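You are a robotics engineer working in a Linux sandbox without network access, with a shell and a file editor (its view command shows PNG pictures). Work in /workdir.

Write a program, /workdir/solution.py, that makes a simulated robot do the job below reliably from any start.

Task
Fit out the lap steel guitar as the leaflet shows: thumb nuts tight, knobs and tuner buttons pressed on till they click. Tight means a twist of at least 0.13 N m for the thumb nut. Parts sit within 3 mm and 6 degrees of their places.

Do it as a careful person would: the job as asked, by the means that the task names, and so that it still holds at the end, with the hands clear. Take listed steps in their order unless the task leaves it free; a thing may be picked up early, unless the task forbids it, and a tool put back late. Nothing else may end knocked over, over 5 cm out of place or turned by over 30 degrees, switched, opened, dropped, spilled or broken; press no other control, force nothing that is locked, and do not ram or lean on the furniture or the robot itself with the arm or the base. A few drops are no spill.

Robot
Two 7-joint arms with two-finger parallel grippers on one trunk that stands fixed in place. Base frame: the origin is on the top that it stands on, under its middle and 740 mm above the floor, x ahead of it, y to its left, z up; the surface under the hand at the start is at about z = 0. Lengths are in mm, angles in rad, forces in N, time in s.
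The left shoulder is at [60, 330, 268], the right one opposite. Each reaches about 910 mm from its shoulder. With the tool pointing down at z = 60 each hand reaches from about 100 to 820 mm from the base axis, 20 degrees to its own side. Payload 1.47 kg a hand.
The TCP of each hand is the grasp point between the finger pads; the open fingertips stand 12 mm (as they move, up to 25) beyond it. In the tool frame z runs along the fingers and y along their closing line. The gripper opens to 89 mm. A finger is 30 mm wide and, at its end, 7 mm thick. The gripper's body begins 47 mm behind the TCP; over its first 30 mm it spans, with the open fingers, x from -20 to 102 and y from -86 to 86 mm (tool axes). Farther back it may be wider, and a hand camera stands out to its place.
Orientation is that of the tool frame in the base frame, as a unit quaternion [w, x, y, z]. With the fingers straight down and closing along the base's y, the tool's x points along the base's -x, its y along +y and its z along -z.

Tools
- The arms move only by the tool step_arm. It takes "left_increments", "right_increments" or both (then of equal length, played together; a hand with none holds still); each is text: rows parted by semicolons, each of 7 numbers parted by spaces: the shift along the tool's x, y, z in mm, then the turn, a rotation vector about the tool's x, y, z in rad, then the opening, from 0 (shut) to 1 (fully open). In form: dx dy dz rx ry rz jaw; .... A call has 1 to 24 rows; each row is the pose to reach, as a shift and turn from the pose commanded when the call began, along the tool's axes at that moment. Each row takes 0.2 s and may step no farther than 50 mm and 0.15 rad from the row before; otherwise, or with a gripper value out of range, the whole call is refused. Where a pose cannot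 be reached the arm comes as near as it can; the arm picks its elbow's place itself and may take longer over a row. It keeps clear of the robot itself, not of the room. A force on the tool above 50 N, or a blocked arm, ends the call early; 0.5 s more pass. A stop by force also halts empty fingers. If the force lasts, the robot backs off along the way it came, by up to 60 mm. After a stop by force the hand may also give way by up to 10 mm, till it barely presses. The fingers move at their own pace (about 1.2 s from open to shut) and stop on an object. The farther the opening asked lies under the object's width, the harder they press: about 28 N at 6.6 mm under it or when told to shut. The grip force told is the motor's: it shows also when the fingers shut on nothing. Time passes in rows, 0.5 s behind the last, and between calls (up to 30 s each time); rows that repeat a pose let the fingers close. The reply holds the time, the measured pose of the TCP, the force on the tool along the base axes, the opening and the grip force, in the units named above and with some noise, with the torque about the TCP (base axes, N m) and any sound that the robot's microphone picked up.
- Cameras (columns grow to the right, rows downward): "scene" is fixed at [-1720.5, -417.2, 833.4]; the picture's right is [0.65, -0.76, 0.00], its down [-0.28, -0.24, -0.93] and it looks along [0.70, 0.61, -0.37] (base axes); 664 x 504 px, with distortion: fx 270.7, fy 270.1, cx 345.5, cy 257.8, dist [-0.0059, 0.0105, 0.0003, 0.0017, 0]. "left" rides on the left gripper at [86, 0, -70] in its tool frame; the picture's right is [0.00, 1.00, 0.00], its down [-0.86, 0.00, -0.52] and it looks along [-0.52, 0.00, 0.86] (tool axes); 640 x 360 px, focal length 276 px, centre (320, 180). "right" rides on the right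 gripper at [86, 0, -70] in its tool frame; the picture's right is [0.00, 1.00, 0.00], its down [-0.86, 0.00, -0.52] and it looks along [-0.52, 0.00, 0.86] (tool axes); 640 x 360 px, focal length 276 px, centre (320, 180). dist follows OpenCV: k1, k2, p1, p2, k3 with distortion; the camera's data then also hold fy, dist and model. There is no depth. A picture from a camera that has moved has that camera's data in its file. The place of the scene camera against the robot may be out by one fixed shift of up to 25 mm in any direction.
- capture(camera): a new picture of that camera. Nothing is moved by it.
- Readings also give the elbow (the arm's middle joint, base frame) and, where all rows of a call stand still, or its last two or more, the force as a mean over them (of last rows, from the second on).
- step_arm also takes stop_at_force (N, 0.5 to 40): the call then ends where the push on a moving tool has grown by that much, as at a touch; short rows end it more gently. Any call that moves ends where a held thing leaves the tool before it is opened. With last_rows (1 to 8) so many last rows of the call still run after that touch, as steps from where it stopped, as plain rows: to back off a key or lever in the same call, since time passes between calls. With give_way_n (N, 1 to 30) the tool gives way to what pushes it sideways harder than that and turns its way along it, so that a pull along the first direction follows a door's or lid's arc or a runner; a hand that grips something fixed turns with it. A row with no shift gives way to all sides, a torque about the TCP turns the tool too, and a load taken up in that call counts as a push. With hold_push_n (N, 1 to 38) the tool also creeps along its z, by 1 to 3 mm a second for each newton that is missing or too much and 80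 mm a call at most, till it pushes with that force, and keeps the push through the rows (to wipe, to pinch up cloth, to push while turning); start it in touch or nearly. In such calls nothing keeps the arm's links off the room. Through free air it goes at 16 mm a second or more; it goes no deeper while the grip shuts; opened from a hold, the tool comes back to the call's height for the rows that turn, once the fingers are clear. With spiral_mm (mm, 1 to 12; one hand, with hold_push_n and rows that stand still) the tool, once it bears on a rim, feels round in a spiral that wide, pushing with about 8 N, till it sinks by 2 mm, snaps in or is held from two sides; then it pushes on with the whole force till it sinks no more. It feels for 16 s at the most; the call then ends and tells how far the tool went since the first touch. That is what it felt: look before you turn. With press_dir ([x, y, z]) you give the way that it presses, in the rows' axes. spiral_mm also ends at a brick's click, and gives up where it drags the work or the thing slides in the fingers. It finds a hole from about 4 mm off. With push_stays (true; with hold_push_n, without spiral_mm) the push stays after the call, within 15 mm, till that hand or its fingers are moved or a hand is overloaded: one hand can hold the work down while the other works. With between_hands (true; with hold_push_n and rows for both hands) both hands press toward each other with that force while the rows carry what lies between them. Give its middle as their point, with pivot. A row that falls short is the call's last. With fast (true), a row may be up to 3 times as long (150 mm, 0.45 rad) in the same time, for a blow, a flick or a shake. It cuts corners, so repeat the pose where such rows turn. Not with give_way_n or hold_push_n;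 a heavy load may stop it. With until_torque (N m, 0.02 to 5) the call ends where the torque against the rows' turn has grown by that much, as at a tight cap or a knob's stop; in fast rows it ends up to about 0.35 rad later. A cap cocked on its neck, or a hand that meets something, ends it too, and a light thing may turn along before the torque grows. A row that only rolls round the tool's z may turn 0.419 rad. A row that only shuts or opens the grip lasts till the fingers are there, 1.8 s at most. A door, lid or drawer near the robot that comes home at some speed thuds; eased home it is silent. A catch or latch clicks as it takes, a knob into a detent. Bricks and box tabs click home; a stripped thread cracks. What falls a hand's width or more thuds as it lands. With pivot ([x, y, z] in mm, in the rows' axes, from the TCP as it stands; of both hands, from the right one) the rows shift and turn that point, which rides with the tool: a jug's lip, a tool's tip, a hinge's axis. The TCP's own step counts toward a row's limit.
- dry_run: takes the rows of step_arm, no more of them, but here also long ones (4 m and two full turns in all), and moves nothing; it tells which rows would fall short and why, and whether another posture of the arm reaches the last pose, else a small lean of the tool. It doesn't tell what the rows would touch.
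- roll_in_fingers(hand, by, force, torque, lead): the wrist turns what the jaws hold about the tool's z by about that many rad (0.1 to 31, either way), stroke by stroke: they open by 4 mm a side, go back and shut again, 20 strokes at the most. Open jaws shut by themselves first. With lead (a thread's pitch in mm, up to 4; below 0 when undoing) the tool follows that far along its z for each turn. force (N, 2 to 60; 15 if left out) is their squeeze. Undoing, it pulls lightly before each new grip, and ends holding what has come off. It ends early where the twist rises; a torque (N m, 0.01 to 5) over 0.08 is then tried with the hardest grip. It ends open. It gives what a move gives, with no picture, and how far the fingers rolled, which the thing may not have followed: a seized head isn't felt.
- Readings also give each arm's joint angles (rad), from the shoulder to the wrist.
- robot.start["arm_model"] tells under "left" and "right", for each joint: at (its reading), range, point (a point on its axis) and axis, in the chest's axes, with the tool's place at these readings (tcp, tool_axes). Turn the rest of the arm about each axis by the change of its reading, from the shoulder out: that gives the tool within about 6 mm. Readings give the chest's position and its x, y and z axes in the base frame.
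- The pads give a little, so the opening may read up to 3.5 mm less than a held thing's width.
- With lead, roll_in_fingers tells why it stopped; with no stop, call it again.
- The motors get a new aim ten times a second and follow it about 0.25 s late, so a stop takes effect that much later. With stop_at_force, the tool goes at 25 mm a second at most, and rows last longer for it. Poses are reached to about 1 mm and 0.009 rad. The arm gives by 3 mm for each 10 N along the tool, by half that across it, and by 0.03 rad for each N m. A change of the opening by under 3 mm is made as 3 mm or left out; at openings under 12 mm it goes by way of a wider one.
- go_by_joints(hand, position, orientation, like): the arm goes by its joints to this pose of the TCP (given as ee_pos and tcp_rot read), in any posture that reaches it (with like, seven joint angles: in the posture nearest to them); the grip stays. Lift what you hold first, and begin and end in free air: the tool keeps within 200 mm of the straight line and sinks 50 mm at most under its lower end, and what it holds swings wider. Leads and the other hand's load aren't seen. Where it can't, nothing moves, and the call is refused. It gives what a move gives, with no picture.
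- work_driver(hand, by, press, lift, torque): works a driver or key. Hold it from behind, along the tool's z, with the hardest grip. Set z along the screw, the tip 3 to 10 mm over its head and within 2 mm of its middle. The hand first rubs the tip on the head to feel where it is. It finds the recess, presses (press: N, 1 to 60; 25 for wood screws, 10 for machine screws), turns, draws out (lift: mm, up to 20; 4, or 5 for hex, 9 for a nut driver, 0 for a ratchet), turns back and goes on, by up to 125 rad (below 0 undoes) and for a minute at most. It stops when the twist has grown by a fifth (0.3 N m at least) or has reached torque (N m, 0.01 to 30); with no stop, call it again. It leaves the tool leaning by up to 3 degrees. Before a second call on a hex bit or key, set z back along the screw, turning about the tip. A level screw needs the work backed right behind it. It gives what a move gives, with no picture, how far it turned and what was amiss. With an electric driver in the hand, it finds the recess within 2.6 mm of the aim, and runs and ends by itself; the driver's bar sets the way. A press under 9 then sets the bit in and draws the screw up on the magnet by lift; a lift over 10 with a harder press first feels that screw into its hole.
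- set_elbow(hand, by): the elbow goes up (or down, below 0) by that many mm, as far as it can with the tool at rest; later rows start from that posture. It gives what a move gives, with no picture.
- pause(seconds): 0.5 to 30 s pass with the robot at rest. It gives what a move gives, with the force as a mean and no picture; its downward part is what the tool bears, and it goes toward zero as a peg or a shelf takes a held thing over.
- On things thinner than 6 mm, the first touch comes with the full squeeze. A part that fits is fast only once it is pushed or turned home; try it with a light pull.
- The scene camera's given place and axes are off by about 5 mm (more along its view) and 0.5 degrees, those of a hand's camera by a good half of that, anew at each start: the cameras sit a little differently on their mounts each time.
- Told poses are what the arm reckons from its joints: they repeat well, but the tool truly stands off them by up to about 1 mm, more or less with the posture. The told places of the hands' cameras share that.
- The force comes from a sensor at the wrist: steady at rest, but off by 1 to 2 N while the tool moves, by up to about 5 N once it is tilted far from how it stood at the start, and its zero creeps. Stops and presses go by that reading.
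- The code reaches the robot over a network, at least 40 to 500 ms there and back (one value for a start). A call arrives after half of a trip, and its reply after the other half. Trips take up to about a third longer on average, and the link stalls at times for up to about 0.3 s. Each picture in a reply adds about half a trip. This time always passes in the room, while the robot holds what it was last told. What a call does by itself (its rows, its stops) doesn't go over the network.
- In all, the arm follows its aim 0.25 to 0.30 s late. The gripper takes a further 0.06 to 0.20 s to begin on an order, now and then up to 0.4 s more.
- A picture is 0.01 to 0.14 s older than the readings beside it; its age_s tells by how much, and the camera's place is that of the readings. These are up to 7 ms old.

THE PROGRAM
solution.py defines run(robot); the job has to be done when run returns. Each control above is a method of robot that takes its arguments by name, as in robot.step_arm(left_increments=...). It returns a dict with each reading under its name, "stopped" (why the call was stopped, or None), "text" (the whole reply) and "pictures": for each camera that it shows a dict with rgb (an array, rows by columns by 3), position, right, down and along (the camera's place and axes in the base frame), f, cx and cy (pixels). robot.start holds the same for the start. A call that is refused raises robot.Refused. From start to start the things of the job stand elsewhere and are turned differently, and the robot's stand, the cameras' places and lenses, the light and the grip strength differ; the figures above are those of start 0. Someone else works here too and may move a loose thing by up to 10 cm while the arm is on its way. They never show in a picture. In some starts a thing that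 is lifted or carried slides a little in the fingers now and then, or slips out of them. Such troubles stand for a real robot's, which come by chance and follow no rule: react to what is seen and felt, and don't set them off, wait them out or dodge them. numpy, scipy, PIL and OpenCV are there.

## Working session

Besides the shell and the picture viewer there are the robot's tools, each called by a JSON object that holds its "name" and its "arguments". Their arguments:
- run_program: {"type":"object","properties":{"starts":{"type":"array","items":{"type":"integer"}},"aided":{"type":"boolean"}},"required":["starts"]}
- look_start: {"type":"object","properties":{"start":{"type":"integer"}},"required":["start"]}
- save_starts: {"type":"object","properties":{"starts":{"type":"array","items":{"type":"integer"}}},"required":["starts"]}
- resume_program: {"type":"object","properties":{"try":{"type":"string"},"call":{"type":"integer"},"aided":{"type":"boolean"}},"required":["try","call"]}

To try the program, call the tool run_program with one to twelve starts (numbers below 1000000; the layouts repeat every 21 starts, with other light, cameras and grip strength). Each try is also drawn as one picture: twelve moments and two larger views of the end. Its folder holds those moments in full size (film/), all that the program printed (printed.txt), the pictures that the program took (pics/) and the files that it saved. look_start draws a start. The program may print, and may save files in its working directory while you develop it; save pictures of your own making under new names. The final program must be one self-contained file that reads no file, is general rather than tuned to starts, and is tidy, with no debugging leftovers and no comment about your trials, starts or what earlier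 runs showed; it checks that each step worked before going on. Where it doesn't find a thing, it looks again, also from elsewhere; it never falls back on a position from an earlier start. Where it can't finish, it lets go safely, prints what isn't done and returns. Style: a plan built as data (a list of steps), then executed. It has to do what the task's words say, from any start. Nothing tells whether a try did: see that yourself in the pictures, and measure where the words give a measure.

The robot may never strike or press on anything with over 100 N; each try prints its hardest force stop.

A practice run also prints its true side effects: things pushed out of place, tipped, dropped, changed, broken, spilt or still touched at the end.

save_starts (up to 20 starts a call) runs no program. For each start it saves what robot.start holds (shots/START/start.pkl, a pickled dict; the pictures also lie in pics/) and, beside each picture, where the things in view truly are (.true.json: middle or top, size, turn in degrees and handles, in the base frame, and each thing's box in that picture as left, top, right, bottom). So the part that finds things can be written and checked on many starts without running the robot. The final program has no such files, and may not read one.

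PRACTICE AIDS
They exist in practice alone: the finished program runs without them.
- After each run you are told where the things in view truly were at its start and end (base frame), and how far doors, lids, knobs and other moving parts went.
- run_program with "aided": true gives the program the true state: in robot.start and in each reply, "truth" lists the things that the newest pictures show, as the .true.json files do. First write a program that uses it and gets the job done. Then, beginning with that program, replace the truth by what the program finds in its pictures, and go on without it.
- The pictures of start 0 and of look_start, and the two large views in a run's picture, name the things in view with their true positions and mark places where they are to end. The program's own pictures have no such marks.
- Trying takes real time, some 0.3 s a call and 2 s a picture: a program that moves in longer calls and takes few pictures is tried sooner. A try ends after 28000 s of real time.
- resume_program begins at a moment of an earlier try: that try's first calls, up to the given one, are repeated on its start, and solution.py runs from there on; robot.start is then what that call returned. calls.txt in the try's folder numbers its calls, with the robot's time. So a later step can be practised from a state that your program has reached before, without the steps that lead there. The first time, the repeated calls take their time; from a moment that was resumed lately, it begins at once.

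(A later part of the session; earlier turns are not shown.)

```bash
cd /workdir && cat src/e_planner.py
```

```text
# ---------------------------------------------------------------------------------------------------- planning

NO_WAY = math.inf
RELAY_COST = 40  # of each time that a fallen part has to be set down and taken anew
LEANS = (-55, 36)  # any farther, and the palm or the camera meets the table


@dataclass(eq=False)
class Part:
    shape: Shape
    pose: np.ndarray
    lost: bool = False  # if so, the pose is where it was last

    @property
    def solids(self):
        return placed(self.pose, self.shape.solids)

    @property
    def upright(self):
        return tilt_of(self.pose) < 0.8


@dataclass(eq=False)
class Grip:
    arm: Arm
    part: Part
    hold: np.ndarray  # the tool's pose in the part's frame
    width: float
    slant: float  # how far from straight up the hand backs away; a leaning hand has to come in from its side
    cost: float
    relays: int = 0  # how often the part must be set down and taken anew before it can go to its seat
    leaves: np.ndarray = None  # for a fallen part, its pose over a spot of the table when this grip lets it go
    opening: float = 0.0

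    def __post_init__(self):
        self.origin = self.part.pose

    @property
    def tool(self):
        return self.part.pose @ self.hold

    @property
    def way(self):
        return pose(yaw=yaw_of(self.tool), pitch=self.slant)[:3, 2]

    @property
    def start(self):
        """The pose from which the hand sets in."""
        lowest = apply(self.tool, finger_skin(round(self.opening)))[:, 2].min()
        return shifted(self.tool, self.way * max(CLEAR_HEIGHT - lowest, 30) / self.way[2])

    def lowest(self, T):
        """The height of the lowest point of part and fingers, with the part at T."""
        return min(apply(T, self.part.shape.skin)[:, 2].min(),
                   apply(T @ self.hold, finger_skin(round(self.width)))[:, 2].min() - 0.7)

    def above(self, T):
        """The tool's pose that keeps the held part clear above the pose T."""
        return shifted(T, UP * max(CLEAR_HEIGHT - self.lowest(T), 15)) @ self.hold


def alike(shape, T):
    """All the poses in which the shape is the same as at T."""
    return [T @ pose(yaw=yaw) for yaw in range(0, 360, shape.repeat or 15)]


def upright_grips(arm, part):
    shape = part.shape
    length, width, height = shape.size
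    if shape.round:
        sides = [(turn, width, 0, 0) for turn in range(0, 360, 15)] + [(turn, width, 8, 15) for turn in range(0, 360, 30)]
    else:
        sides = [(turn, width, share * length, abs(share) * length / 5)
                 for turn in (0, 180) for share in (0, 0.1, -0.1, 0.2, -0.2, 0.3, -0.3)]
        sides += [(turn, length, 0, 4) for turn in (90, 270) if length < FULL_OPENING - 4]
    for turn, span, along, cost in sides:
        for lean in (0, 15, 25, 35) if shape.round else (0, 10, -10, 20, -20, 30):
            corner = FINGER_HALF_WIDTH * math.sin(math.radians(abs(lean)))
            if shape.round:
                tips = pose(yaw=turn) @ pose(along, 0, max(shape.grip_height, corner + 1))
            else:
                tips = pose(along, 0, shape.grip_height + corner, turn) @ pose(x=-6 * np.sign(lean))
            hold = tips @ tool_pose(0, 0, 0, 0, lean) @ pose(z=-fingertip(span))
            yield Grip(arm, part, hold, span, 1.4 * lean, cost + abs(lean) * (0.1 if shape.round else 0.2 + 2 / height),
                       relays=int(shape.round and lean + along > 0))


def fallen_grips(arm, part):
    """Grips on a part that lies tilted, on its side or upside down.

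    A hand that takes it leaning one way, and sets it down leaning the other, turns it by up to a quarter.
    """
    shape = part.shape
    first = yaw_of(part.pose, 2 if shape.round else 0)
    for heading in first + np.arange(0, 360, 30 if shape.round and abs(part.pose[2, 2]) > 0.9 else 90):
        T = inverse(pose(*apply(part.pose, shape.middle)[:2], 0, heading)) @ part.pose
        points = apply(T, shape.skin)
        length, width, _ = np.ptp(points, axis=0)
        pitch = math.degrees(math.atan2(T[0, 2], T[2, 2]))
        for lean in (0, 25, -25, 35, -52) if width < FULL_OPENING - 4 else ():
            wanted = -pitch if abs(pitch) < 100 else -90 * np.sign(lean) * (length < 45)
            turn = np.clip(lean + wanted, *LEANS) - lean
            turn = turn if abs(T[1, 2]) < 0.7 and abs(turn - wanted) < 10 else 0
            low_corner = min(length / 2 - 3, 22 - length / 2) if abs(turn) > 60 else 5
            aside = length / 4 if length > 45 else 8 * (turn == 0)
            for along, depth in product({0, aside, -aside}, (0, 0.35)):
                section = points[np.abs(points[:, 0] - along) < 16]
                (_, left, bottom), (_, right, top) = section.min(0), section.max(0)
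                tips = tool_pose(along + np.sign(lean) * low_corner, (left + right) / 2,
                                 max(bottom, 0) + max(1, depth * (top - bottom)), 0, lean)
                hold = inverse(T) @ tips @ pose(-np.sign(lean) * FINGER_HALF_WIDTH, 0, -fingertip(right - left))
                leaves = pose(pitch=turn) @ T
                relays = 1 + round(tilt_of(leaves) / 90)
                cost = abs(lean) / 10 + 12 * abs(along) / length + 8 * depth + tilt_of(leaves) / 15 + RELAY_COST * relays
                grip = Grip(arm, part, hold, right - left, 0 if abs(turn) > 20 else 1.4 * np.clip(lean, -25, 25), cost, relays)
                grip.leaves = shifted(leaves, -np.r_[apply(leaves, shape.middle)[:2], grip.lowest(leaves)])
                yield grip


def possible_grips(arms, part):
    return [grip for arm in arms for grip in (upright_grips if part.upright else fallen_grips)(arm, part)]


def posture_cost(arm, tool):
    joints = arm.chain.posture(tool)
    if joints is None:
        return NO_WAY
    points = arm.chain.forward(joints)[1]
    forearm = np.linspace(points[3], points[5], 8)
    if clearance(ROBOT[np.abs(ROBOT[:, 10] - points[0, 1]) > 100], forearm[2:], 60) < 55:
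        return NO_WAY
    hand = apply(tool, [[0, 0, 0], [0, 0, -170], [0, 0, -260]])
    from_other_arm = (np.linalg.norm(hand[:, :2] - points[0, :2] * [1, -1], axis=1) - [150, 193, 193]).min()
    if from_other_arm < 0:
        return NO_WAY
    reach = np.linalg.norm(points[5] - points[0])
    return (6 * abs(joints[2]) + 0.5 * abs(joints[6]) + 4 * max(0, abs(joints[6]) - 2.5) + max(0, reach - 450) / 40
            + max(0, 40 - from_other_arm) / 5)


def room_cost(tool, start, opening, obstacles):
    """How tight it gets for the hand on the straight way from `start` to `tool`. The robot keeps wide of itself."""
    fingers, palm = apply(tool, finger_skin(round(opening))), apply(tool, PALM_SKIN)
    beside = obstacles[tops(obstacles) > fingers[:, 2].min() - 0.3]
    room, from_robot = 8.0, 30.0
    for back in np.outer((0, 0.1, 0.25, 0.5, 1), start[:3, 3] - tool[:3, 3]):
        from_robot = min(from_robot, clearance(ROBOT, np.vstack([fingers, palm]) + back))
        room = min(room, from_robot - 5, clearance(beside, fingers + back, 8),
                   clearance(joined(obstacles, TABLE), palm + back, 13) - 5)
        if room < 1.2:
            return NO_WAY
    return 0.15 * (8 - room) ** 2 + 0.1 * (30 - from_robot) ** 2


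def pick_cost(grip, obstacles):
    """The cost of taking the part with this grip. Sets the grip's opening to the best one."""
    grip.opening = min(grip.width + 16, FULL_OPENING)
    cost = posture_cost(grip.arm, grip.tool)
    if cost == NO_WAY:
        return cost
    start = grip.start
    cost += 0.5 * posture_cost(grip.arm, start)
    cost += 5 * hidden(obstacles, top_layer(grip.part.shape, grip.part.pose), (start @ CAMERA)[:3, 3]).mean()
    options = [(room_cost(grip.tool, start, opening, obstacles) + extra, opening)
               for opening, extra in ((grip.opening, 0), (min(grip.width + 9, FULL_OPENING), 2))]
    extra, grip.opening = min(options)
    return cost + extra


def placing(grip, poses, obstacles):
    """The cost of the best of the poses for the part to be set down in, and that pose."""
    options = sorted((posture_cost(grip.arm, T @ grip.hold), i) for i, T in enumerate(poses))
    best = NO_WAY, None
    for cost, i in options:
        if cost >= best[0]:
            break
        start = grip.above(poses[i])
        cost += room_cost(poses[i] @ grip.hold, start, min(grip.width + 8, FULL_OPENING), obstacles)
        if cost < best[0] and grip.arm.chain.posture(start) is not None:
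            best = cost, poses[i]
    return best


def best_grip(grips, seat, obstacles, detour):
    """The cost of the cheapest of the grips on one part, that grip, and the pose in which it takes the part to its seat.

    The pose is None if the part has to be set down and taken anew first, which costs `detour` more.
    """
    best, seatings = (NO_WAY, None, None), {}
    for grip in sorted(grips, key=lambda g: g.cost):
        if grip.cost >= best[0]:
            break
        shape, onward, goal = grip.part.shape, NO_WAY, None
        if not grip.relays:
            kind = grip.arm if shape.round else grip
            if kind not in seatings:
                seatings[kind] = (*placing(grip, alike(shape, seat), obstacles), grip.hold)
            onward, goal, hold = seatings[kind]
            goal = goal if goal is None else goal @ hold @ inverse(grip.hold)
        if onward > detour:
            onward, goal = detour, None
        if grip.cost + onward < best[0]:
            cost = grip.cost + onward + pick_cost(grip, obstacles)
            best = (cost, grip, goal) if cost < best[0] else best
    return best


def onward_cost(grip, T, arms, seat, obstacles):
    """The cost of going on toward the seat after this grip has let the part go at T."""
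    shape = grip.part.shape
    if tilt_of(T) < 45:
        grips = possible_grips(arms, Part(shape, pose(*T[:3, 3] * [1, 1, grip.leaves is None], yaw_of(T))))
        return best_grip([g for g in grips if g.cost < 0.5], seat, obstacles, NO_WAY)[0]
    part = Part(shape, shifted(T, -apply(T, shape.skin)[:, 2].min() * UP))
    grips = [g for g in possible_grips(arms, part) if g.relays < grip.relays]
    return best_grip(grips, seat, obstacles, 0)[0] - RELAY_COST * (grip.relays - 1) - 5


def free_spot(grip, arms, seat, obstacles, area, rests):
    """A pose on the table, or on one of the rests, where this grip can leave the part for a better one."""
    shape, plain = grip.part.shape, grip.leaves is None
    leaves = pose() if plain else grip.leaves
    spots = [pose(x, y, 0, yaw) for x in np.arange(area[0], area[2], 25) for y in np.arange(area[1], area[3], 25)
             for yaw in ([0] if shape.round and plain else range(0, 360, 45))]
    spine = apply(leaves, np.linspace(-0.5, 0.5, 5)[:, None] * [shape.size[0] - shape.size[1], 0, 0] + shape.middle)

    def dislike(spot):
        room = distances(obstacles, apply(spot, spine * [1, 1, 0] + [0, 0, 5])).min() - shape.size[1] / 2
        cramped = sum(max(240 - math.dist(spot[:2, 3], arm.chain.shoulder[:2]), 0) for arm in arms)
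        way = math.dist(spot[:2, 3], grip.part.pose[:2, 3]) + math.dist(spot[:2, 3], seat[:2, 3])
        return NO_WAY if room < 10 else way + 40 * max(40 - room, 0) + 10 * cramped

    ranked = sorted(((dislike(spot), spot) for spot in spots), key=lambda option: option[0])[:400]
    on_rests = [rest @ pose(yaw=yaw - yaw_of(leaves)) for rest in rests for yaw in (0, 180)]
    best, tried = (NO_WAY, None), 0
    for spot in on_rests + [spot for rank, spot in ranked if rank < NO_WAY]:
        if best[0] < 5 + tried / 2 or tried > 80:
            break
        cost, goal = placing(grip, alike(shape, spot) if shape.round and plain else [spot @ leaves], obstacles)
        if cost < best[0]:
            cost += onward_cost(grip, goal, arms, seat, obstacles)
            best, tried = (cost, goal) if cost < best[0] else best, tried + 1
    return best[1]


def way_out(part, arms, obstacles):
    """How to drag a part that no hand can grip into the open: an arm, its pose on top of the part, and the shift."""
    points, middle = apply(part.pose, part.shape.skin), apply(part.pose, part.shape.middle)
    tall = obstacles[tops(obstacles) > points[:, 2].max() - 3]
    ways = [pose(yaw=yaw)[:3, 0] for yaw in range(0, 360, 30)]
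    ways = [way for way in ways if clearance(tall, points + 6 * way) > min(clearance(tall, points) - 0.5, 2)]
    ways.sort(key=lambda way: -clearance(tall, points + 35 * way) - clearance(ROBOT, points + 35 * way, 120) / 4)
    for way in ways[:5]:
        best = NO_WAY, None, None
        for ahead, arm, heading, lean in product((0, 6, 12), arms, range(0, 360, 30), (0, 15, 30)):
            x, y, z = points[np.argmin(np.linalg.norm(points - middle - ahead * way - 40 * UP, axis=1))]
            T = tool_pose(x, y, z + 0.26 * lean, heading, lean) @ pose(z=-fingertip(0))
            cost = ahead / 3 + lean / 3 + posture_cost(arm, T)
            if cost < best[0]:
                cost += room_cost(T, shifted(T, 60 * UP), 0, obstacles) + room_cost(T, shifted(T, 35 * way), 0, obstacles)
                cost += posture_cost(arm, shifted(T, 35 * way))
                best = (cost, arm, T) if cost < best[0] else best
        if best[0] < NO_WAY:
            return best[1], best[2], 35 * way
    raise Trouble(f"there is no room to get at the {part.shape.name}")


def route(arm, goal, obstacles):
    """Stops, as (pose, joint angles), that bring the hand and its load to the goal without touching anything."""
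    chain, points = arm.chain, np.vstack([arm.outline(), PALM_SKIN[::2]])
    last = chain.posture(goal)
    if last is None:
        raise Trouble("a pose is out of reach")
    limits = [(solids, min(margin, *[clearance(solids, apply(T, points)) - 2 for T in (arm.pose, goal)]))
              for solids, margin in ((obstacles, 7), (ROBOT, 27))]
    front = chain.posture(arm.mirrored(320, 220, 220, 0, 0))
    (off, onto), (high_off, high_onto) = ([chain.posture(shifted(T, rise * UP)) for T in (arm.pose, goal)]
                                          for rise in (45, 110))
    detours = [[], [onto], [off], [off, onto], [high_off, high_onto], [off, front, onto], [high_off, front, high_onto]]
    for i, swerve in enumerate(SCATTER[1:81] * [0.15, 0.15, 0.1, 0.1, 0.1, 0.25]):
        detours.append([off, (arm.joints if i % 2 else last) + np.r_[swerve, 0], onto if i % 2 else None])
    for detour in detours:
        postures = [arm.joints, *[joints for joints in detour if joints is not None and chain.allows(joints)], last]
        pairs = list(zip(postures, postures[1:]))
        if all(clearance(solids, apply(T, points)) > least
               for a, b in pairs for T in chain.sweep(a, b)[1:-1] for solids, least in limits):
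            stops = [joints for a, b in pairs for joints in chain.legs(a, b)]
            return [(chain.forward(joints)[0], joints) for joints in stops[:-1]] + [(goal, last)]
    raise Trouble("there is no clear way for the hand")


def viewpoints(arm, point, distance, obstacles):
    """Up to three poses of the hand, at a distance from a point, from which its camera sees that from different sides."""
    options = []
    for heading, lean in product(range(0, 360, 30), (15, 0, -15)):
        T = tool_pose(*point, heading, lean) @ pose(x=-15, z=-distance)
        cost = (15 - lean) / 10 + 20 * hidden(obstacles, np.array([point]), (T @ CAMERA)[:3, 3])[0]
        options.append((cost + posture_cost(arm, T) + room_cost(T, T, 0, obstacles), T))
    chosen = []
    for cost, T in sorted(options, key=lambda option: option[0]):
        if cost < NO_WAY and all(offset(T @ CAMERA, other @ CAMERA)[0] > 0.45 * (distance + 70) for other in chosen):
            chosen.append(T)
    return chosen[:3]
```

```bash
cd /workdir && sed -n 1,330p src/f_job.py
```

```text
# -------------------------------------------------------------------------------------------------------- plan


@dataclass(eq=False)
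class Step:
    shape: Shape
    seat: np.ndarray  # the part's final pose on the body
    entry: float  # how far above its seat the part first meets what it goes onto
    rest: float = 0.0  # how far above its seat it stays until it is fastened
    fasten: str = None
    needs: Shape = None

    def __str__(self):
        return f"the {self.shape.name} at ({self.seat[0, 3]:.0f}, {self.seat[1, 3]:.0f}) on the body"


PLAN = [
    Step(FRETBOARD, pose(0, 32.5, 40, 90), entry=6),
    Step(NUT_BAR, pose(0, 245, 32), entry=8),
    Step(PICKUP, pose(0, -273, 26), entry=14),
    Step(PLATE, pose(64, -247, 40, 90), entry=16),
    Step(SURROUND, pose(0, -273, 40), entry=15, needs=PICKUP),
    Step(BRIDGE, pose(0, -337, 40), entry=20),
    *[Step(THUMB_NUT, pose(x, y, 52), entry=8, rest=6.5, fasten="screw", needs=BRIDGE) for x, y in STUDS],
    *[Step(KNOB, pose(x, y, 45), entry=11, rest=0.6, fasten="press", needs=PLATE) for x, y in POTS],
    *[Step(BUTTON, pose(x, y, 49), entry=11, rest=1.2, fasten="press") for x, y in TUNERS],
]

# Viewpoints are (x, y, z, heading, lean) of the left hand; the right hand takes their mirror images.
PARKING = (260, 540, 260, 40, 0)
VIEWPOINTS = [[(290, y, 230, 0, -10) for y in (450, 300, 150, 0)],
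              [(350, 520, 210, 30, 0), (340, 370, 200, -25, -10), (330, 220, 200, 25, -5), (300, 70, 200, -25, 0)],
              [(380, 480, 300, 0, -20), (400, 260, 300, 0, -15), (390, 40, 300, -20, -20)]]
SEARCH_ORDER = [FRETBOARD, SURROUND, PICKUP, BRIDGE, PLATE, NUT_BAR, KNOB, THUMB_NUT, BUTTON]
TABLE_AREA, RELAY_AREA = (-40, -640, 620, 660), (100, -400, 340, 400)
LEVELS = (0, 12, 18, 40, 46)  # the tops on which a part may stand: table, rests, what lies on them, body, fretboard
ATTEMPTS, PASSES = 6, 3
TIME_LIMIT = 4500.0  # s
TIGHT_TORQUE, THREAD_PITCH = 0.2, 1.0  # N m, mm
HARDEST_PRESS = 40.0
SEATED = 2.6  # a part that seems to stay higher than this above its seat has caught on something


# ------------------------------------------------------------------------------------------------------- bench


def around(T, reach):
    return (*(T[:2, 3] - reach), *(T[:2, 3] + reach))


def locate_twice(shape, guess, view, others, narrow, wide, axes=np.eye(3)):
    """The sighting close to the guess, unless one farther off fits clearly better."""
    close = locate(shape, guess, [view], others, narrow, axes)
    far = locate(shape, locate(shape, guess, [view], others, wide, axes).pose, [view], others, narrow, axes)
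    return far if far.fit > close.fit + 0.07 and far.share > 0.6 * close.share else close


class Bench:
    """What is known about the things on the table. It is kept up to date from the pictures."""

    def __init__(self):
        self.body, self.backdrop, self.scenery = None, joined(), joined()
        self.loose, self.fitted, self.rests = [], {}, {}

    def parts(self, without=None):
        return [part for part in [*self.loose, *self.fitted.values()] if part is not without and not part.lost]

    def things(self, without=None):
        """The solids of all that stands on the table or on the body."""
        body = [] if self.body in (None, without) else [self.body]
        return joined(ROBOT, self.scenery, *[part.solids for part in body + self.parts(without)])

    def obstacles(self, without=None):
        return joined(self.things(without), self.backdrop)

    def at_hand(self, shape):
        return [part for part in self.loose if part.shape is shape and not part.lost]

    def missing(self, shape):
        return sum(step.shape is shape and step not in self.fitted for step in PLAN) - len(self.at_hand(shape))

    def add(self, part):
        """Takes note of a part that was found. One that sits on a free seat counts as fitted."""
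        for step in PLAN:
            if step.shape is part.shape and step not in self.fitted and part.upright:
                for seat in alike(part.shape, self.body.pose @ step.seat):
                    x, y, z = (inverse(seat) @ part.pose)[:3, 3]
                    in_line = part.shape.round or offset(seat, part.pose)[1] * part.shape.size[0] < 200
                    if in_line and math.hypot(x, y) < 2 and -2 < z < step.rest + 2:
                        self.fitted[step] = part
                        return
        self.loose.append(part)

    def find_body(self, views, others):
        guesses = patches(BODY, pose(), views, [view.uncovered(others) for view in views], (100, -700, 760, 700), 2)
        sightings = [locate(BODY, guess, views, others, [8, 8, 0.02, 0.01, 0.01, 1.2]) for guess in guesses]
        sightings = [locate(BODY, s.pose, views, others, [2, 2, 0.02, 0.01, 0.01, 0.3]) for s in sightings]
        return max(sightings, key=lambda s: s.fit * min(s.share, 1), default=Sighting(pose()))

    def find_scenery(self, views):
        facing = self.body.pose if self.body.pose[0, 0] > 0 else self.body.pose @ pose(yaw=180)
        self.backdrop = placed(facing, BACKDROP)
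        for shape in BYSTANDERS:
            for sighting in find(shape, views, self.things(), (100, -760, 620, 760), [0]):
                self.scenery = joined(self.scenery, placed(sighting.pose, shape.solids))

    def find_parts(self, views):
        """Finds the parts that stand as they were laid out: upright, on the table or on their rests."""
        for shape in filter(self.missing, SEARCH_ORDER):
            levels = [0] if shape.stand is None else [12, 0]
            for sighting in find(shape, views, self.things(), TABLE_AREA, levels, self.missing(shape)):
                self.loose.append(Part(shape, sighting.pose))
                if sighting.pose[2, 3] > 6:
                    self.rests[shape] = [sighting.pose]
                    self.scenery = joined(self.scenery, placed(shifted(sighting.pose, -12 * UP), shape.stand))

    def can_lie(self, shape, T):
        """Whether a part could lie so: on something, and not in anything."""
        firm = joined(TABLE, ROBOT, placed(self.body.pose, BULK), *[part.solids for part in self.parts()])
        points = apply(T, shape.skin)
        outside_hollows = distances(placed(self.body.pose, HOLLOWS), points).min(0) > 2
        return (distances(firm, points)[:, outside_hollows].min(initial=0) > -3
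                and clearance(joined(firm, self.scenery), points - 4 * UP) < 0)

    def candidates(self, shape, views, area, hints=()):
        """Sightings at different places, the best first, of what may be an unknown part of the shape lying anyhow."""
        kept = []
        for sighting in find_fallen(shape, views, self.things(), area, hints):
            taken = joined(*[placed(other.pose, shape.solids) for other in kept])
            if (sighting.score > 0.35 and self.can_lie(shape, sighting.pose)
                    and clearance(taken, apply(sighting.pose, shape.core)) > -2):
                kept.append(sighting)
        return kept

    def follow_loose(self, part, view):
        """Corrects the poses of a loose part and its neighbours from a near view. The part is lost if it is gone."""
        for other in self.parts(part):
            if other in self.loose and math.dist(other.pose[:2, 3], part.pose[:2, 3]) < 90:
                sighting = locate(other.shape, other.pose, [view], self.things(other), lying_spread(other.shape, 1))
                other.pose = sighting.pose if sighting.score > 0.55 else other.pose
        shape, others = part.shape, self.things(part)
        in_view = len(view.visible(moved(part.pose, shape.edges), others)) > 0.45 * shape.edges_in_view
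        if part.upright:
            levels = [part.pose[2, 3]] + [0] * bool(part.pose[2, 3] > 1)
            found = find(shape, [view], others, around(part.pose, 130), levels, 2, [part.pose])
            poses = [T for sighting in found for T in alike(shape, sighting.pose)]
        else:
            sighting = locate(shape, part.pose, [view], others, lying_spread(shape, 1))
            poses = [sighting.pose] * bool(sighting.score > 0.35)
        nearest = min(poses, key=lambda T: sum(offset(T, part.pose)), default=None)
        if nearest is not None and (in_view or offset(nearest, part.pose)[0] < 15):
            part.pose = nearest
        else:
            part.lost = in_view

    def follow_held(self, grip, view):
        """Corrects how a part sits in the fingers, and tells whether it was seen there. What slides, slides down."""
        part, tool = grip.part, view.tool
        guess, narrow = tool @ inverse(grip.hold), [0.7, 0.3, 0.4, 0.2, 0.7, 0.3]
        if max(offset(guess, locate(part.shape, guess, [view], joined(), narrow, tool[:3, :3]).pose)) > 1.1:
            narrow = [0.7, 0.3, 3, 0.2, 1.5, 0.3]
        sighting = locate_twice(part.shape, guess, view, joined(), narrow, [5, 0.3, 5, 0.2, 7, 0.3], tool[:3, :3])
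        part.pose = sighting.pose if sighting.fit > 0.35 else guess
        grip.hold = inverse(part.pose) @ tool
        return sighting.fit > 0.35

    def follow_body(self, view):
        """Corrects the pose of the body, and with it those of the parts on it."""
        others = self.things(self.body)
        sighting = locate_twice(BODY, self.body.pose, view, others, [1.2, 1.2, 0.3, 0.03, 0.03, 0.15],
                                [7, 7, 0.3, 0.03, 0.03, 1])
        if sighting.fit < 0.4:
            sighting = self.find_body([view], others)
        if sighting.fit < 0.4:
            raise Trouble("the body is not to be seen")
        guess = self.body.pose if offset(sighting.pose, self.body.pose)[0] < 3 else sighting.pose
        others = joined(others, *[swollen(part.solids, 3) for part in self.fitted.values()])
        sighting = locate(BODY_MARKS, guess, [view], others, [0.8, 0.8, 0.3, 0.03, 0.03, 0.1])
        level = pose(*sighting.pose[:3, 3], yaw_of(sighting.pose))
        for part in self.fitted.values():
            part.pose = level @ inverse(self.body.pose) @ part.pose
        self.body.pose = level

    def in_place(self, step, view):
        """Whether the view shows the step's part where it was put."""
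        part = self.fitted[step]
        sighting = locate(part.shape, part.pose, [view], self.things(part), [1, 1, 1, 1, 1, 0.7])
        away = np.linalg.norm(apply(sighting.pose, part.shape.core) - apply(part.pose, part.shape.core), axis=1).max()
        return sighting.fit > 0.4 and sighting.share > 0.3 and away < 3 and offset(sighting.pose, part.pose)[1] < 5


# --------------------------------------------------------------------------------------------------------- job


class Job:
    """Carries out the steps of the plan. One arm works at a time while the other stays parked."""

    def __init__(self, robot):
        self.arms = [Arm(robot, side) for side in ("left", "right")]
        self.bench = Bench()
        self.fastened, self.sought_in_vain = set(), set()
        self.last_grip, self.shunned = None, []

    # ---- getting about

    def check_time(self):
        if max(arm.time for arm in self.arms) > TIME_LIMIT:
            raise Trouble("time is up")

    def travel(self, arm, goal):
        away, turn = offset(arm.pose, goal)
        if away < 100 and turn < 4:
            if not arm.move(goal):
                raise Trouble("a move was stopped")
            return
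        hands = [placed(other.pose, PALM) for other in self.arms if other is not arm]
        for stop in route(arm, goal, joined(TABLE, self.bench.obstacles(arm.load and arm.load.part), *hands)):
            arm.go(*stop)

    def park(self, arm):
        if not arm.parked:
            self.travel(arm, arm.mirrored(*PARKING))
            arm.parked = True

    def bring(self, arm, goal):
        for other in self.arms:
            if other is not arm:
                self.park(other)
        arm.parked = False
        self.travel(arm, goal)

    def clear_out(self):
        """Parks both arms, in the order that works."""
        for arm in self.arms * 2:
            with suppress(Trouble):
                self.park(arm)

    # ---- looking

    def look_from(self, arm, poses):
        """Views from those of the poses that the hand gets to, each taken only when it is asked for."""
        for T in poses:
            self.check_time()
            with suppress(Trouble):
                arm.set_jaw(0)
                self.bring(arm, T)
                yield arm.look()

    def look_about(self, round_number, arms):
        points = VIEWPOINTS[round_number % len(VIEWPOINTS)]
        return [view for arm in arms for view in self.look_from(arm, [arm.mirrored(*point) for point in points])]

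    def look_at(self, shape, T, distance=115):
        """Views from several sides of the place where a part is, or where it would land."""
        x, y, z = apply(T, shape.middle)
        options = [(arm, viewpoints(arm, (x, y, np.clip(z, 10, 55)), distance + max(shape.size) / 5,
                                    self.bench.obstacles())) for arm in self.arms]
        return self.look_from(*min(options, key=lambda option: (-len(option[1]), option[0].parked)))

    def survey(self, round_number):
        """Finds the body and the parts, and with the body's help how each camera sits on its hand."""
        bench = self.bench = Bench()
        self.clear_out()
        views = self.look_about(round_number, self.arms)
        for arm in self.arms:
            arm.table_colour = table_colour([view for view in views if view.arm is arm])
        sighting = bench.find_body(views, ROBOT)
        if sighting.fit < 0.2:
            raise Trouble("the body was not found")
        bench.body = Part(BODY, sighting.pose)
        bench.find_scenery(views)

        ends, near = sorted(apply(sighting.pose, [[15, -290, 125], [0, 325, 125]]).tolist(), key=lambda p: p[1]), []
        for arm, end in zip(self.arms[::-1], ends):
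            near += self.look_from(arm, [tool_pose(*end, heading) for heading in (-70, 0, 70)])
        for doubt in (3.5, 1):
            bench.body.pose = calibrate(BODY, bench.body.pose, near + views, ROBOT, doubt)
        fits = [locate(BODY, bench.body.pose, [view], ROBOT, [0.5, 0.5, 0.3, 0.03, 0.03, 0.05]).fit for view in near]
        if sum(fit > 0.45 for fit in fits) < 5:
            raise Trouble("the views of the body do not agree")
        bench.find_parts(views)
        if any(map(bench.missing, SEARCH_ORDER)):
            bench.find_parts(views + self.look_about(round_number + 1, self.arms))

    def inspect(self, shape, T):
        """Looks closely for a part of the shape near the pose T. Tells whether it found one."""
        bench, views = self.bench, list(self.look_at(shape, T))
        for sighting in bench.candidates(shape, views, around(T, 50 + max(shape.size) / 2), [T])[:1] if views else []:
            if sighting.score > SURE and sighting.evidence > 0.15:
                bench.add(Part(shape, levelled(shape, sighting, views, bench.things(), LEVELS)))
                return True
        return False

    def seek(self, shape, views, area):
        """Follows up the best signs of a part of the shape in the views. Tells whether it found one."""
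        return bool(views) and any(self.inspect(shape, s.pose) for s in self.bench.candidates(shape, views, area)[:3])

    def search(self, step):
        """Looks for lost parts near where they were and, if the step has no part then, all over the table."""
        bench, shape = self.bench, step.shape
        for part in [part for part in bench.loose if part.lost and part.shape is shape]:
            bench.loose.remove(part)
            if not self.inspect(shape, part.pose):
                self.seek(shape, list(self.look_at(shape, part.pose, 190)), around(part.pose, 250))
        for round_number, arm in product(range(len(VIEWPOINTS)), sorted(self.arms, key=lambda arm: arm.parked)):
            if not (step in bench.fitted or bench.at_hand(shape) or shape in self.sought_in_vain):
                self.seek(shape, self.look_about(round_number, [arm]), TABLE_AREA)
        if not (step in bench.fitted or bench.at_hand(shape)):
            self.sought_in_vain.add(shape)
            raise Trouble(f"no {shape.name} was found")

    # ---- taking

    def best_grip_on(self, part, step):
        grips = possible_grips(self.arms, part)
        for grip in grips:
            grip.cost += 2.5 * grip.arm.parked
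            grip.cost += sum(50 / (1 + (max(offset(T, grip.tool)) / 12) ** 2) for arm, T in self.shunned if arm is grip.arm)
        cost, grip, goal = best_grip(grips, self.bench.body.pose @ step.seat, self.bench.obstacles(part),
                                     12 if step.shape.round else 25)
        in_the_way = part.pose[2, 3] > 30
        return cost - 200 * in_the_way, grip, goal

    def spot_for(self, grip, step):
        bench = self.bench
        return free_spot(grip, self.arms, bench.body.pose @ step.seat, bench.obstacles(grip.part), RELAY_AREA,
                         bench.rests.get(step.shape, []))
```

```bash
cd /workdir && sed -n 330,650p src/f_job.py
```

```text
    def choose(self, step):
        """The best grip on a part for the step, if any, and its pose on the body; None if it must be regripped first."""
        for _ in range(6):
            _, grip, goal = min((self.best_grip_on(part, step) for part in self.bench.at_hand(step.shape)),
                                key=lambda option: option[0])
            if goal is not None:
                return grip, inverse(self.bench.body.pose) @ goal
            if grip is None or grip.part.upright or self.spot_for(grip, step) is not None:
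                break
            self.shunned.append((grip.arm, grip.tool))
        return grip, None

    def drag_clear(self, part):
        """Presses on top of a part with shut fingers and draws it away from what is in the hand's way."""
        arm, T, by = way_out(part, self.arms, self.bench.obstacles(part))
        arm.set_jaw(0)
        self.bring(arm, shifted(T, max(CLEAR_HEIGHT + fingertip(0) + 8 - T[2, 3], 15) * UP))
        part.lost = True
        if not arm.move(shifted(T, -5 * UP), 5, stop_at_force=3) and offset(arm.pose, T)[0] < 6:
            arm.shift(by, 3, hold_push_n=6, press_dir=(-arm.pose[2, :3]).tolist())
        arm.rise(UP)

    def still_there(self, grip, leeway):
        """Looks at the part. Tells whether it lies within the leeway (mm and degrees) of where it was."""
        before = grip.part.pose
        self.bench.follow_loose(grip.part, grip.arm.look())
        return not grip.part.lost and max(offset(before, grip.part.pose)) < leeway

    def get_ready(self, grip):
        """Brings the open hand to where it sets in. Tells whether the grip is still good; if out of reach, it is shunned."""
        arm = grip.arm
        with suppress(Trouble):
            arm.set_jaw(grip.opening)
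            self.bring(arm, grip.start)
            if not self.still_there(grip, 4) or pick_cost(grip, self.bench.obstacles(grip.part)) == NO_WAY:
                return False
            arm.set_jaw(grip.opening)
            arm.move(grip.start)
            if arm.reaches(grip.tool):
                return True
        self.shunned.append((arm, grip.tool))
        return False

    def take(self, grip):
        """Picks a part up. Tells False, with the hand clear, if the part does not lie where it was thought to."""
        arm, self.last_grip = grip.arm, grip
        if not arm.move(grip.tool, 5, stop_at_force=5):
            if offset(arm.pose, grip.tool)[0] > 2.5:
                raise Trouble("the fingers met something on the way down")
            arm.shift(0.7 * UP)
        if not self.still_there(grip, 2.5):
            arm.rise(grip.way)
            return False

        arm.set_jaw(0)
        if not -4 < arm.opening - grip.width < 1.5:
            arm.set_jaw(grip.opening)
            raise Trouble("the fingers did not close on the part")
        x, _, z = (inverse(grip.tool) @ arm.pose)[:3, 3]
        grip.hold = grip.hold @ pose(x, 0, z)
        arm.load = grip
        arm.rise(grip.way)
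        return True

    def fit(self, step):
        """Gets a part for the step into a hand that can bring it to its seat, and sets it in."""
        for _ in range(10):
            self.check_time()
            self.search(step)
            if step in self.bench.fitted:
                return
            grip, seat = self.choose(step)
            if grip is None:
                self.drag_clear(self.bench.at_hand(step.shape)[0])
            elif self.get_ready(grip) and self.take(grip):
                if seat is not None:
                    return self.set_in(step, grip, seat)
                self.set_aside(grip, step)
        raise Trouble(f"the {step.shape.name} could not be got into a good grip")

    # ---- setting down

    def lower(self, grip, T, entry, rest=0.0):
        """Lowers a held part toward the pose T till it bears on something. Tells how far above its rest it stays."""
        arm = grip.arm
        near = shifted(T, (entry + 3) * UP) @ grip.hold
        arm.move(grip.above(T))
        if arm.move(near, 5, stop_at_force=4) and offset(arm.pose, near)[0] > 0.3:
            arm.move(near)
        for force in (3, 8, 13):
            arm.move(shifted(T, (rest - 6) * UP) @ grip.hold, 1.5, stop_at_force=force)
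            gap = (arm.pose @ inverse(grip.hold))[2, 3] - T[2, 3] - rest
            if gap < 1.2 or (force > 3 and gap + rest > entry - 1):
                break
        return gap

    def let_go(self, grip):
        arm = grip.arm
        grip.part.pose, arm.load = arm.pose @ inverse(grip.hold), None
        arm.set_jaw(grip.width + 8)
        arm.rise(grip.way, CLEAR_HEIGHT + 8)

    def put_down(self, grip, T):
        """Leaves a held part at the pose T. One that is let go tilted has to be looked at anew."""
        part = grip.part
        self.bring(grip.arm, grip.above(T))
        if self.lower(grip, T, entry=3) > 4:
            raise Trouble("the part met something on its way down")
        self.let_go(grip)
        if grip.leaves is None:
            part.pose = pose(*part.pose[:2, 3], T[2, 3], yaw_of(part.pose))
        else:
            part.lost = True

    def set_aside(self, grip, step):
        """Puts a held part down on a free spot."""
        self.bench.follow_held(grip, grip.arm.look())
        spot = self.spot_for(grip, step)
        if spot is None:
            raise Trouble("there is no free spot on the table")
        self.put_down(grip, spot)

    def put_down_here(self, grip):
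        grip.arm.shift(-grip.lowest(grip.arm.pose @ inverse(grip.hold)) * UP, 5, stop_at_force=4)
        self.let_go(grip)

    def line_up(self, grip, seat):
        """Brings a held part over its seat. A long part hides the body, and is held to one side for the look."""
        bench, arm = self.bench, grip.arm
        aside = [-75 * (grip.part.shape.size[0] > 200), 0, 0]
        for _ in range(4):
            outlook = shifted(grip.above(bench.body.pose @ seat), aside)
            self.bring(arm, outlook)
            view = arm.look()
            if not bench.follow_held(grip, view):
                raise Trouble("the part does not sit in the fingers as it should")
            bench.follow_body(view)
            if max(offset(outlook, shifted(grip.above(bench.body.pose @ seat), aside))) < 5:
                return
        raise Trouble("the part and its seat do not keep still")

    def set_in(self, step, grip, seat):
        bench, arm = self.bench, grip.arm
        arm.clicked = False
        for attempt in range(4):
            self.line_up(grip, seat)
            T = bench.body.pose @ seat
            gap = self.lower(grip, T, step.entry, step.rest)
            if gap > SEATED and attempt:
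                arm.follow([arm.pose] * 2, hold_push_n=8, spiral_mm=3)
                gap = (arm.pose @ inverse(grip.hold))[2, 3] - T[2, 3] - step.rest
            if self.start_thread(grip) if step.fasten == "screw" else gap < SEATED:
                break
            arm.rise(UP)
        else:
            raise Trouble(f"the {step.shape.name} does not go onto its seat")
        self.let_go(grip)
        bench.loose.remove(grip.part)
        bench.fitted[step], grip.part.pose = grip.part, shifted(T, step.rest * UP)
        self.fastened.discard(step)
        if step.fasten == "press" and arm.clicked:
            self.fastened.add(step)
        self.check(step, [arm.look()])

    def check(self, step, views=()):
        """Gives a view, one of these or a new one, that shows the step's part in its place. If none does, it is lost."""
        bench, part = self.bench, self.bench.fitted[step]

        def all_views():
            yield from views
            yield from self.look_at(part.shape, part.pose)

        for view in all_views():
            with suppress(Trouble):
                bench.follow_body(view)
            if bench.in_place(step, view):
                return view
        part.lost = True
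        bench.loose.append(bench.fitted.pop(step))
        raise Trouble(f"the {step.shape.name} is not in its place")

    # ---- fastening

    def start_thread(self, grip):
        """Turns a held nut a little way onto its stud. Tells whether it then withstands a light pull."""
        arm = grip.arm
        nut = arm.pose @ inverse(grip.hold)
        arm.follow([nut @ pose(yaw=-turn) @ grip.hold for turn in range(8, 137, 8)], hold_push_n=3)
        return not arm.shift(5 * UP, 0.8, stop_at_force=3)

    def over(self, step, tips, opening):
        """Brings a hand over a fitted part. Gives it, and its pose with the fingertips `tips` mm above the part's seat."""
        part, seat, options = self.bench.fitted[step], self.bench.body.pose @ step.seat, []
        for arm in self.arms:
            cost, T = placing(next(upright_grips(arm, part)), alike(part.shape, seat), self.bench.obstacles(part))
            options.append((cost + 10 * arm.parked, arm, T))
        _, arm, T = min(options, key=lambda option: option[0])
        if T is None:
            raise Trouble(f"there is no room for the hand at the {part.shape.name}")
        x, y, z = seat[:3, 3]
        self.bring(arm, tool_pose(x, y, CLEAR_HEIGHT + 8 + fingertip(opening), yaw_of(T)))
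        arm.set_jaw(opening)
        return arm, tool_pose(x, y, z + tips + fingertip(opening), yaw_of(T))

    def screw(self, step):
        """Turns a nut down its stud till the twist has risen to the torque."""
        arm, T = self.over(step, step.rest + step.shape.grip_height, step.shape.size[0] + 8)
        for _ in range(6):
            if not arm.move(frame(arm.pose[:3, :3], T[:3, 3]), 5, stop_at_force=5):
                raise Trouble("the fingers met something on the way to the nut")
            reply = arm.call("roll_in_fingers", hand=arm.side, by=31, force=15, torque=TIGHT_TORQUE, lead=THREAD_PITCH / 2)
            arm.jaw = arm.opening
            if reply["stopped"]:
                break
            T[2, 3] = max(T[2, 3] - 3, step.seat[2, 3] + 9 + fingertip(arm.opening))
        arm.rise(UP, CLEAR_HEIGHT + 8)
        if "twist" not in (reply["stopped"] or ""):
            raise Trouble("the nut did not come tight")
        return arm

    def press(self, step):
        """Presses on top of a part with shut fingers till it clicks, and takes off any sideways push meanwhile."""
        arm, T = self.over(step, step.shape.size[2], 0)
        unloaded, pushed, arm.clicked = arm.force, np.zeros(3), False
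        if arm.move(shifted(T, -5 * UP), 2, stop_at_force=3) or arm.pose[2, 3] - T[2, 3] > step.rest + 3:
            raise Trouble("the top of the part is not where it should be")
        for _ in range(12):
            force = arm.force - unloaded
            if arm.clicked or force[2] > HARDEST_PRESS:
                break
            push = np.r_[0.25 * force[:2], -min(7, HARDEST_PRESS + 3 - force[2]) / STIFFNESS]
            arm.shift(push)
            pushed += push
        arm.shift(5 * UP - pushed, 8)
        arm.rise(UP, CLEAR_HEIGHT + 8)
        if not arm.clicked:
            raise Trouble("no click was heard")
        return arm

    # ---- the steps

    def done(self, step):
        return step in self.bench.fitted and (not step.fasten or step in self.fastened)

    def carry_out(self, step):
        self.shunned = []
        for attempt in range(ATTEMPTS):
            try:
                self.check_time()
                if attempt and step in self.bench.fitted:
                    self.check(step)
                if step not in self.bench.fitted:
                    self.fit(step)
                if not self.done(step):
                    arm = getattr(self, step.fasten)(step)
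                    self.fastened.add(step)
                    self.bench.fitted[step].pose = self.bench.body.pose @ step.seat
                    self.check(step, [arm.look()])
                return
            except Trouble as trouble:
                print(f"Trouble with {step}: {trouble}.")
                self.recover(step)
                if step.shape in self.sought_in_vain:
                    return

    def recover(self, step):
        """Gets the hands up and empty. The grip that failed is shunned, and its part is looked at anew."""
        grip, self.last_grip = self.last_grip, None
        if grip:
            self.shunned.append((grip.arm, grip.origin @ grip.hold))
        for arm in self.arms:
            for way_out in (lambda: self.set_aside(grip, step), lambda: self.put_down(grip, grip.origin),
                            lambda: self.put_down_here(grip)):
                with suppress(Trouble):
                    arm.rise(-arm.pose[:3, 2])
                with suppress(Trouble):
                    if arm.load:
                        way_out()
        if grip and grip.part in self.bench.loose:
            grip.part.lost = True

    def review(self):
        """Looks over the guitar once more, since work on one part may have disturbed another."""
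        views = []
        for step in list(self.bench.fitted):
            if not any(self.bench.in_place(step, view) for view in views):
                with suppress(Trouble):
                    views.append(self.check(step))

    def work(self):
        """Runs through the plan, and again for what is left undone."""
        for round_number in range(len(VIEWPOINTS)):
            try:
                self.survey(round_number)
                break
            except Trouble as trouble:
                print(f"Trouble with the survey: {trouble}.")
        else:
            return
        for _ in range(PASSES):
            self.sought_in_vain.clear()
            for step in PLAN:
                if not self.done(step) and all(self.done(other) for other in PLAN if other.shape is step.needs):
                    self.carry_out(step)
            self.review()
            if all(map(self.done, PLAN)):
                return


def run(robot):
    job = Job(robot)
    job.work()
    job.clear_out()
    print("\n".join(f"Not done: {step}." for step in PLAN if not job.done(step)) or "The guitar is fitted out.")
```

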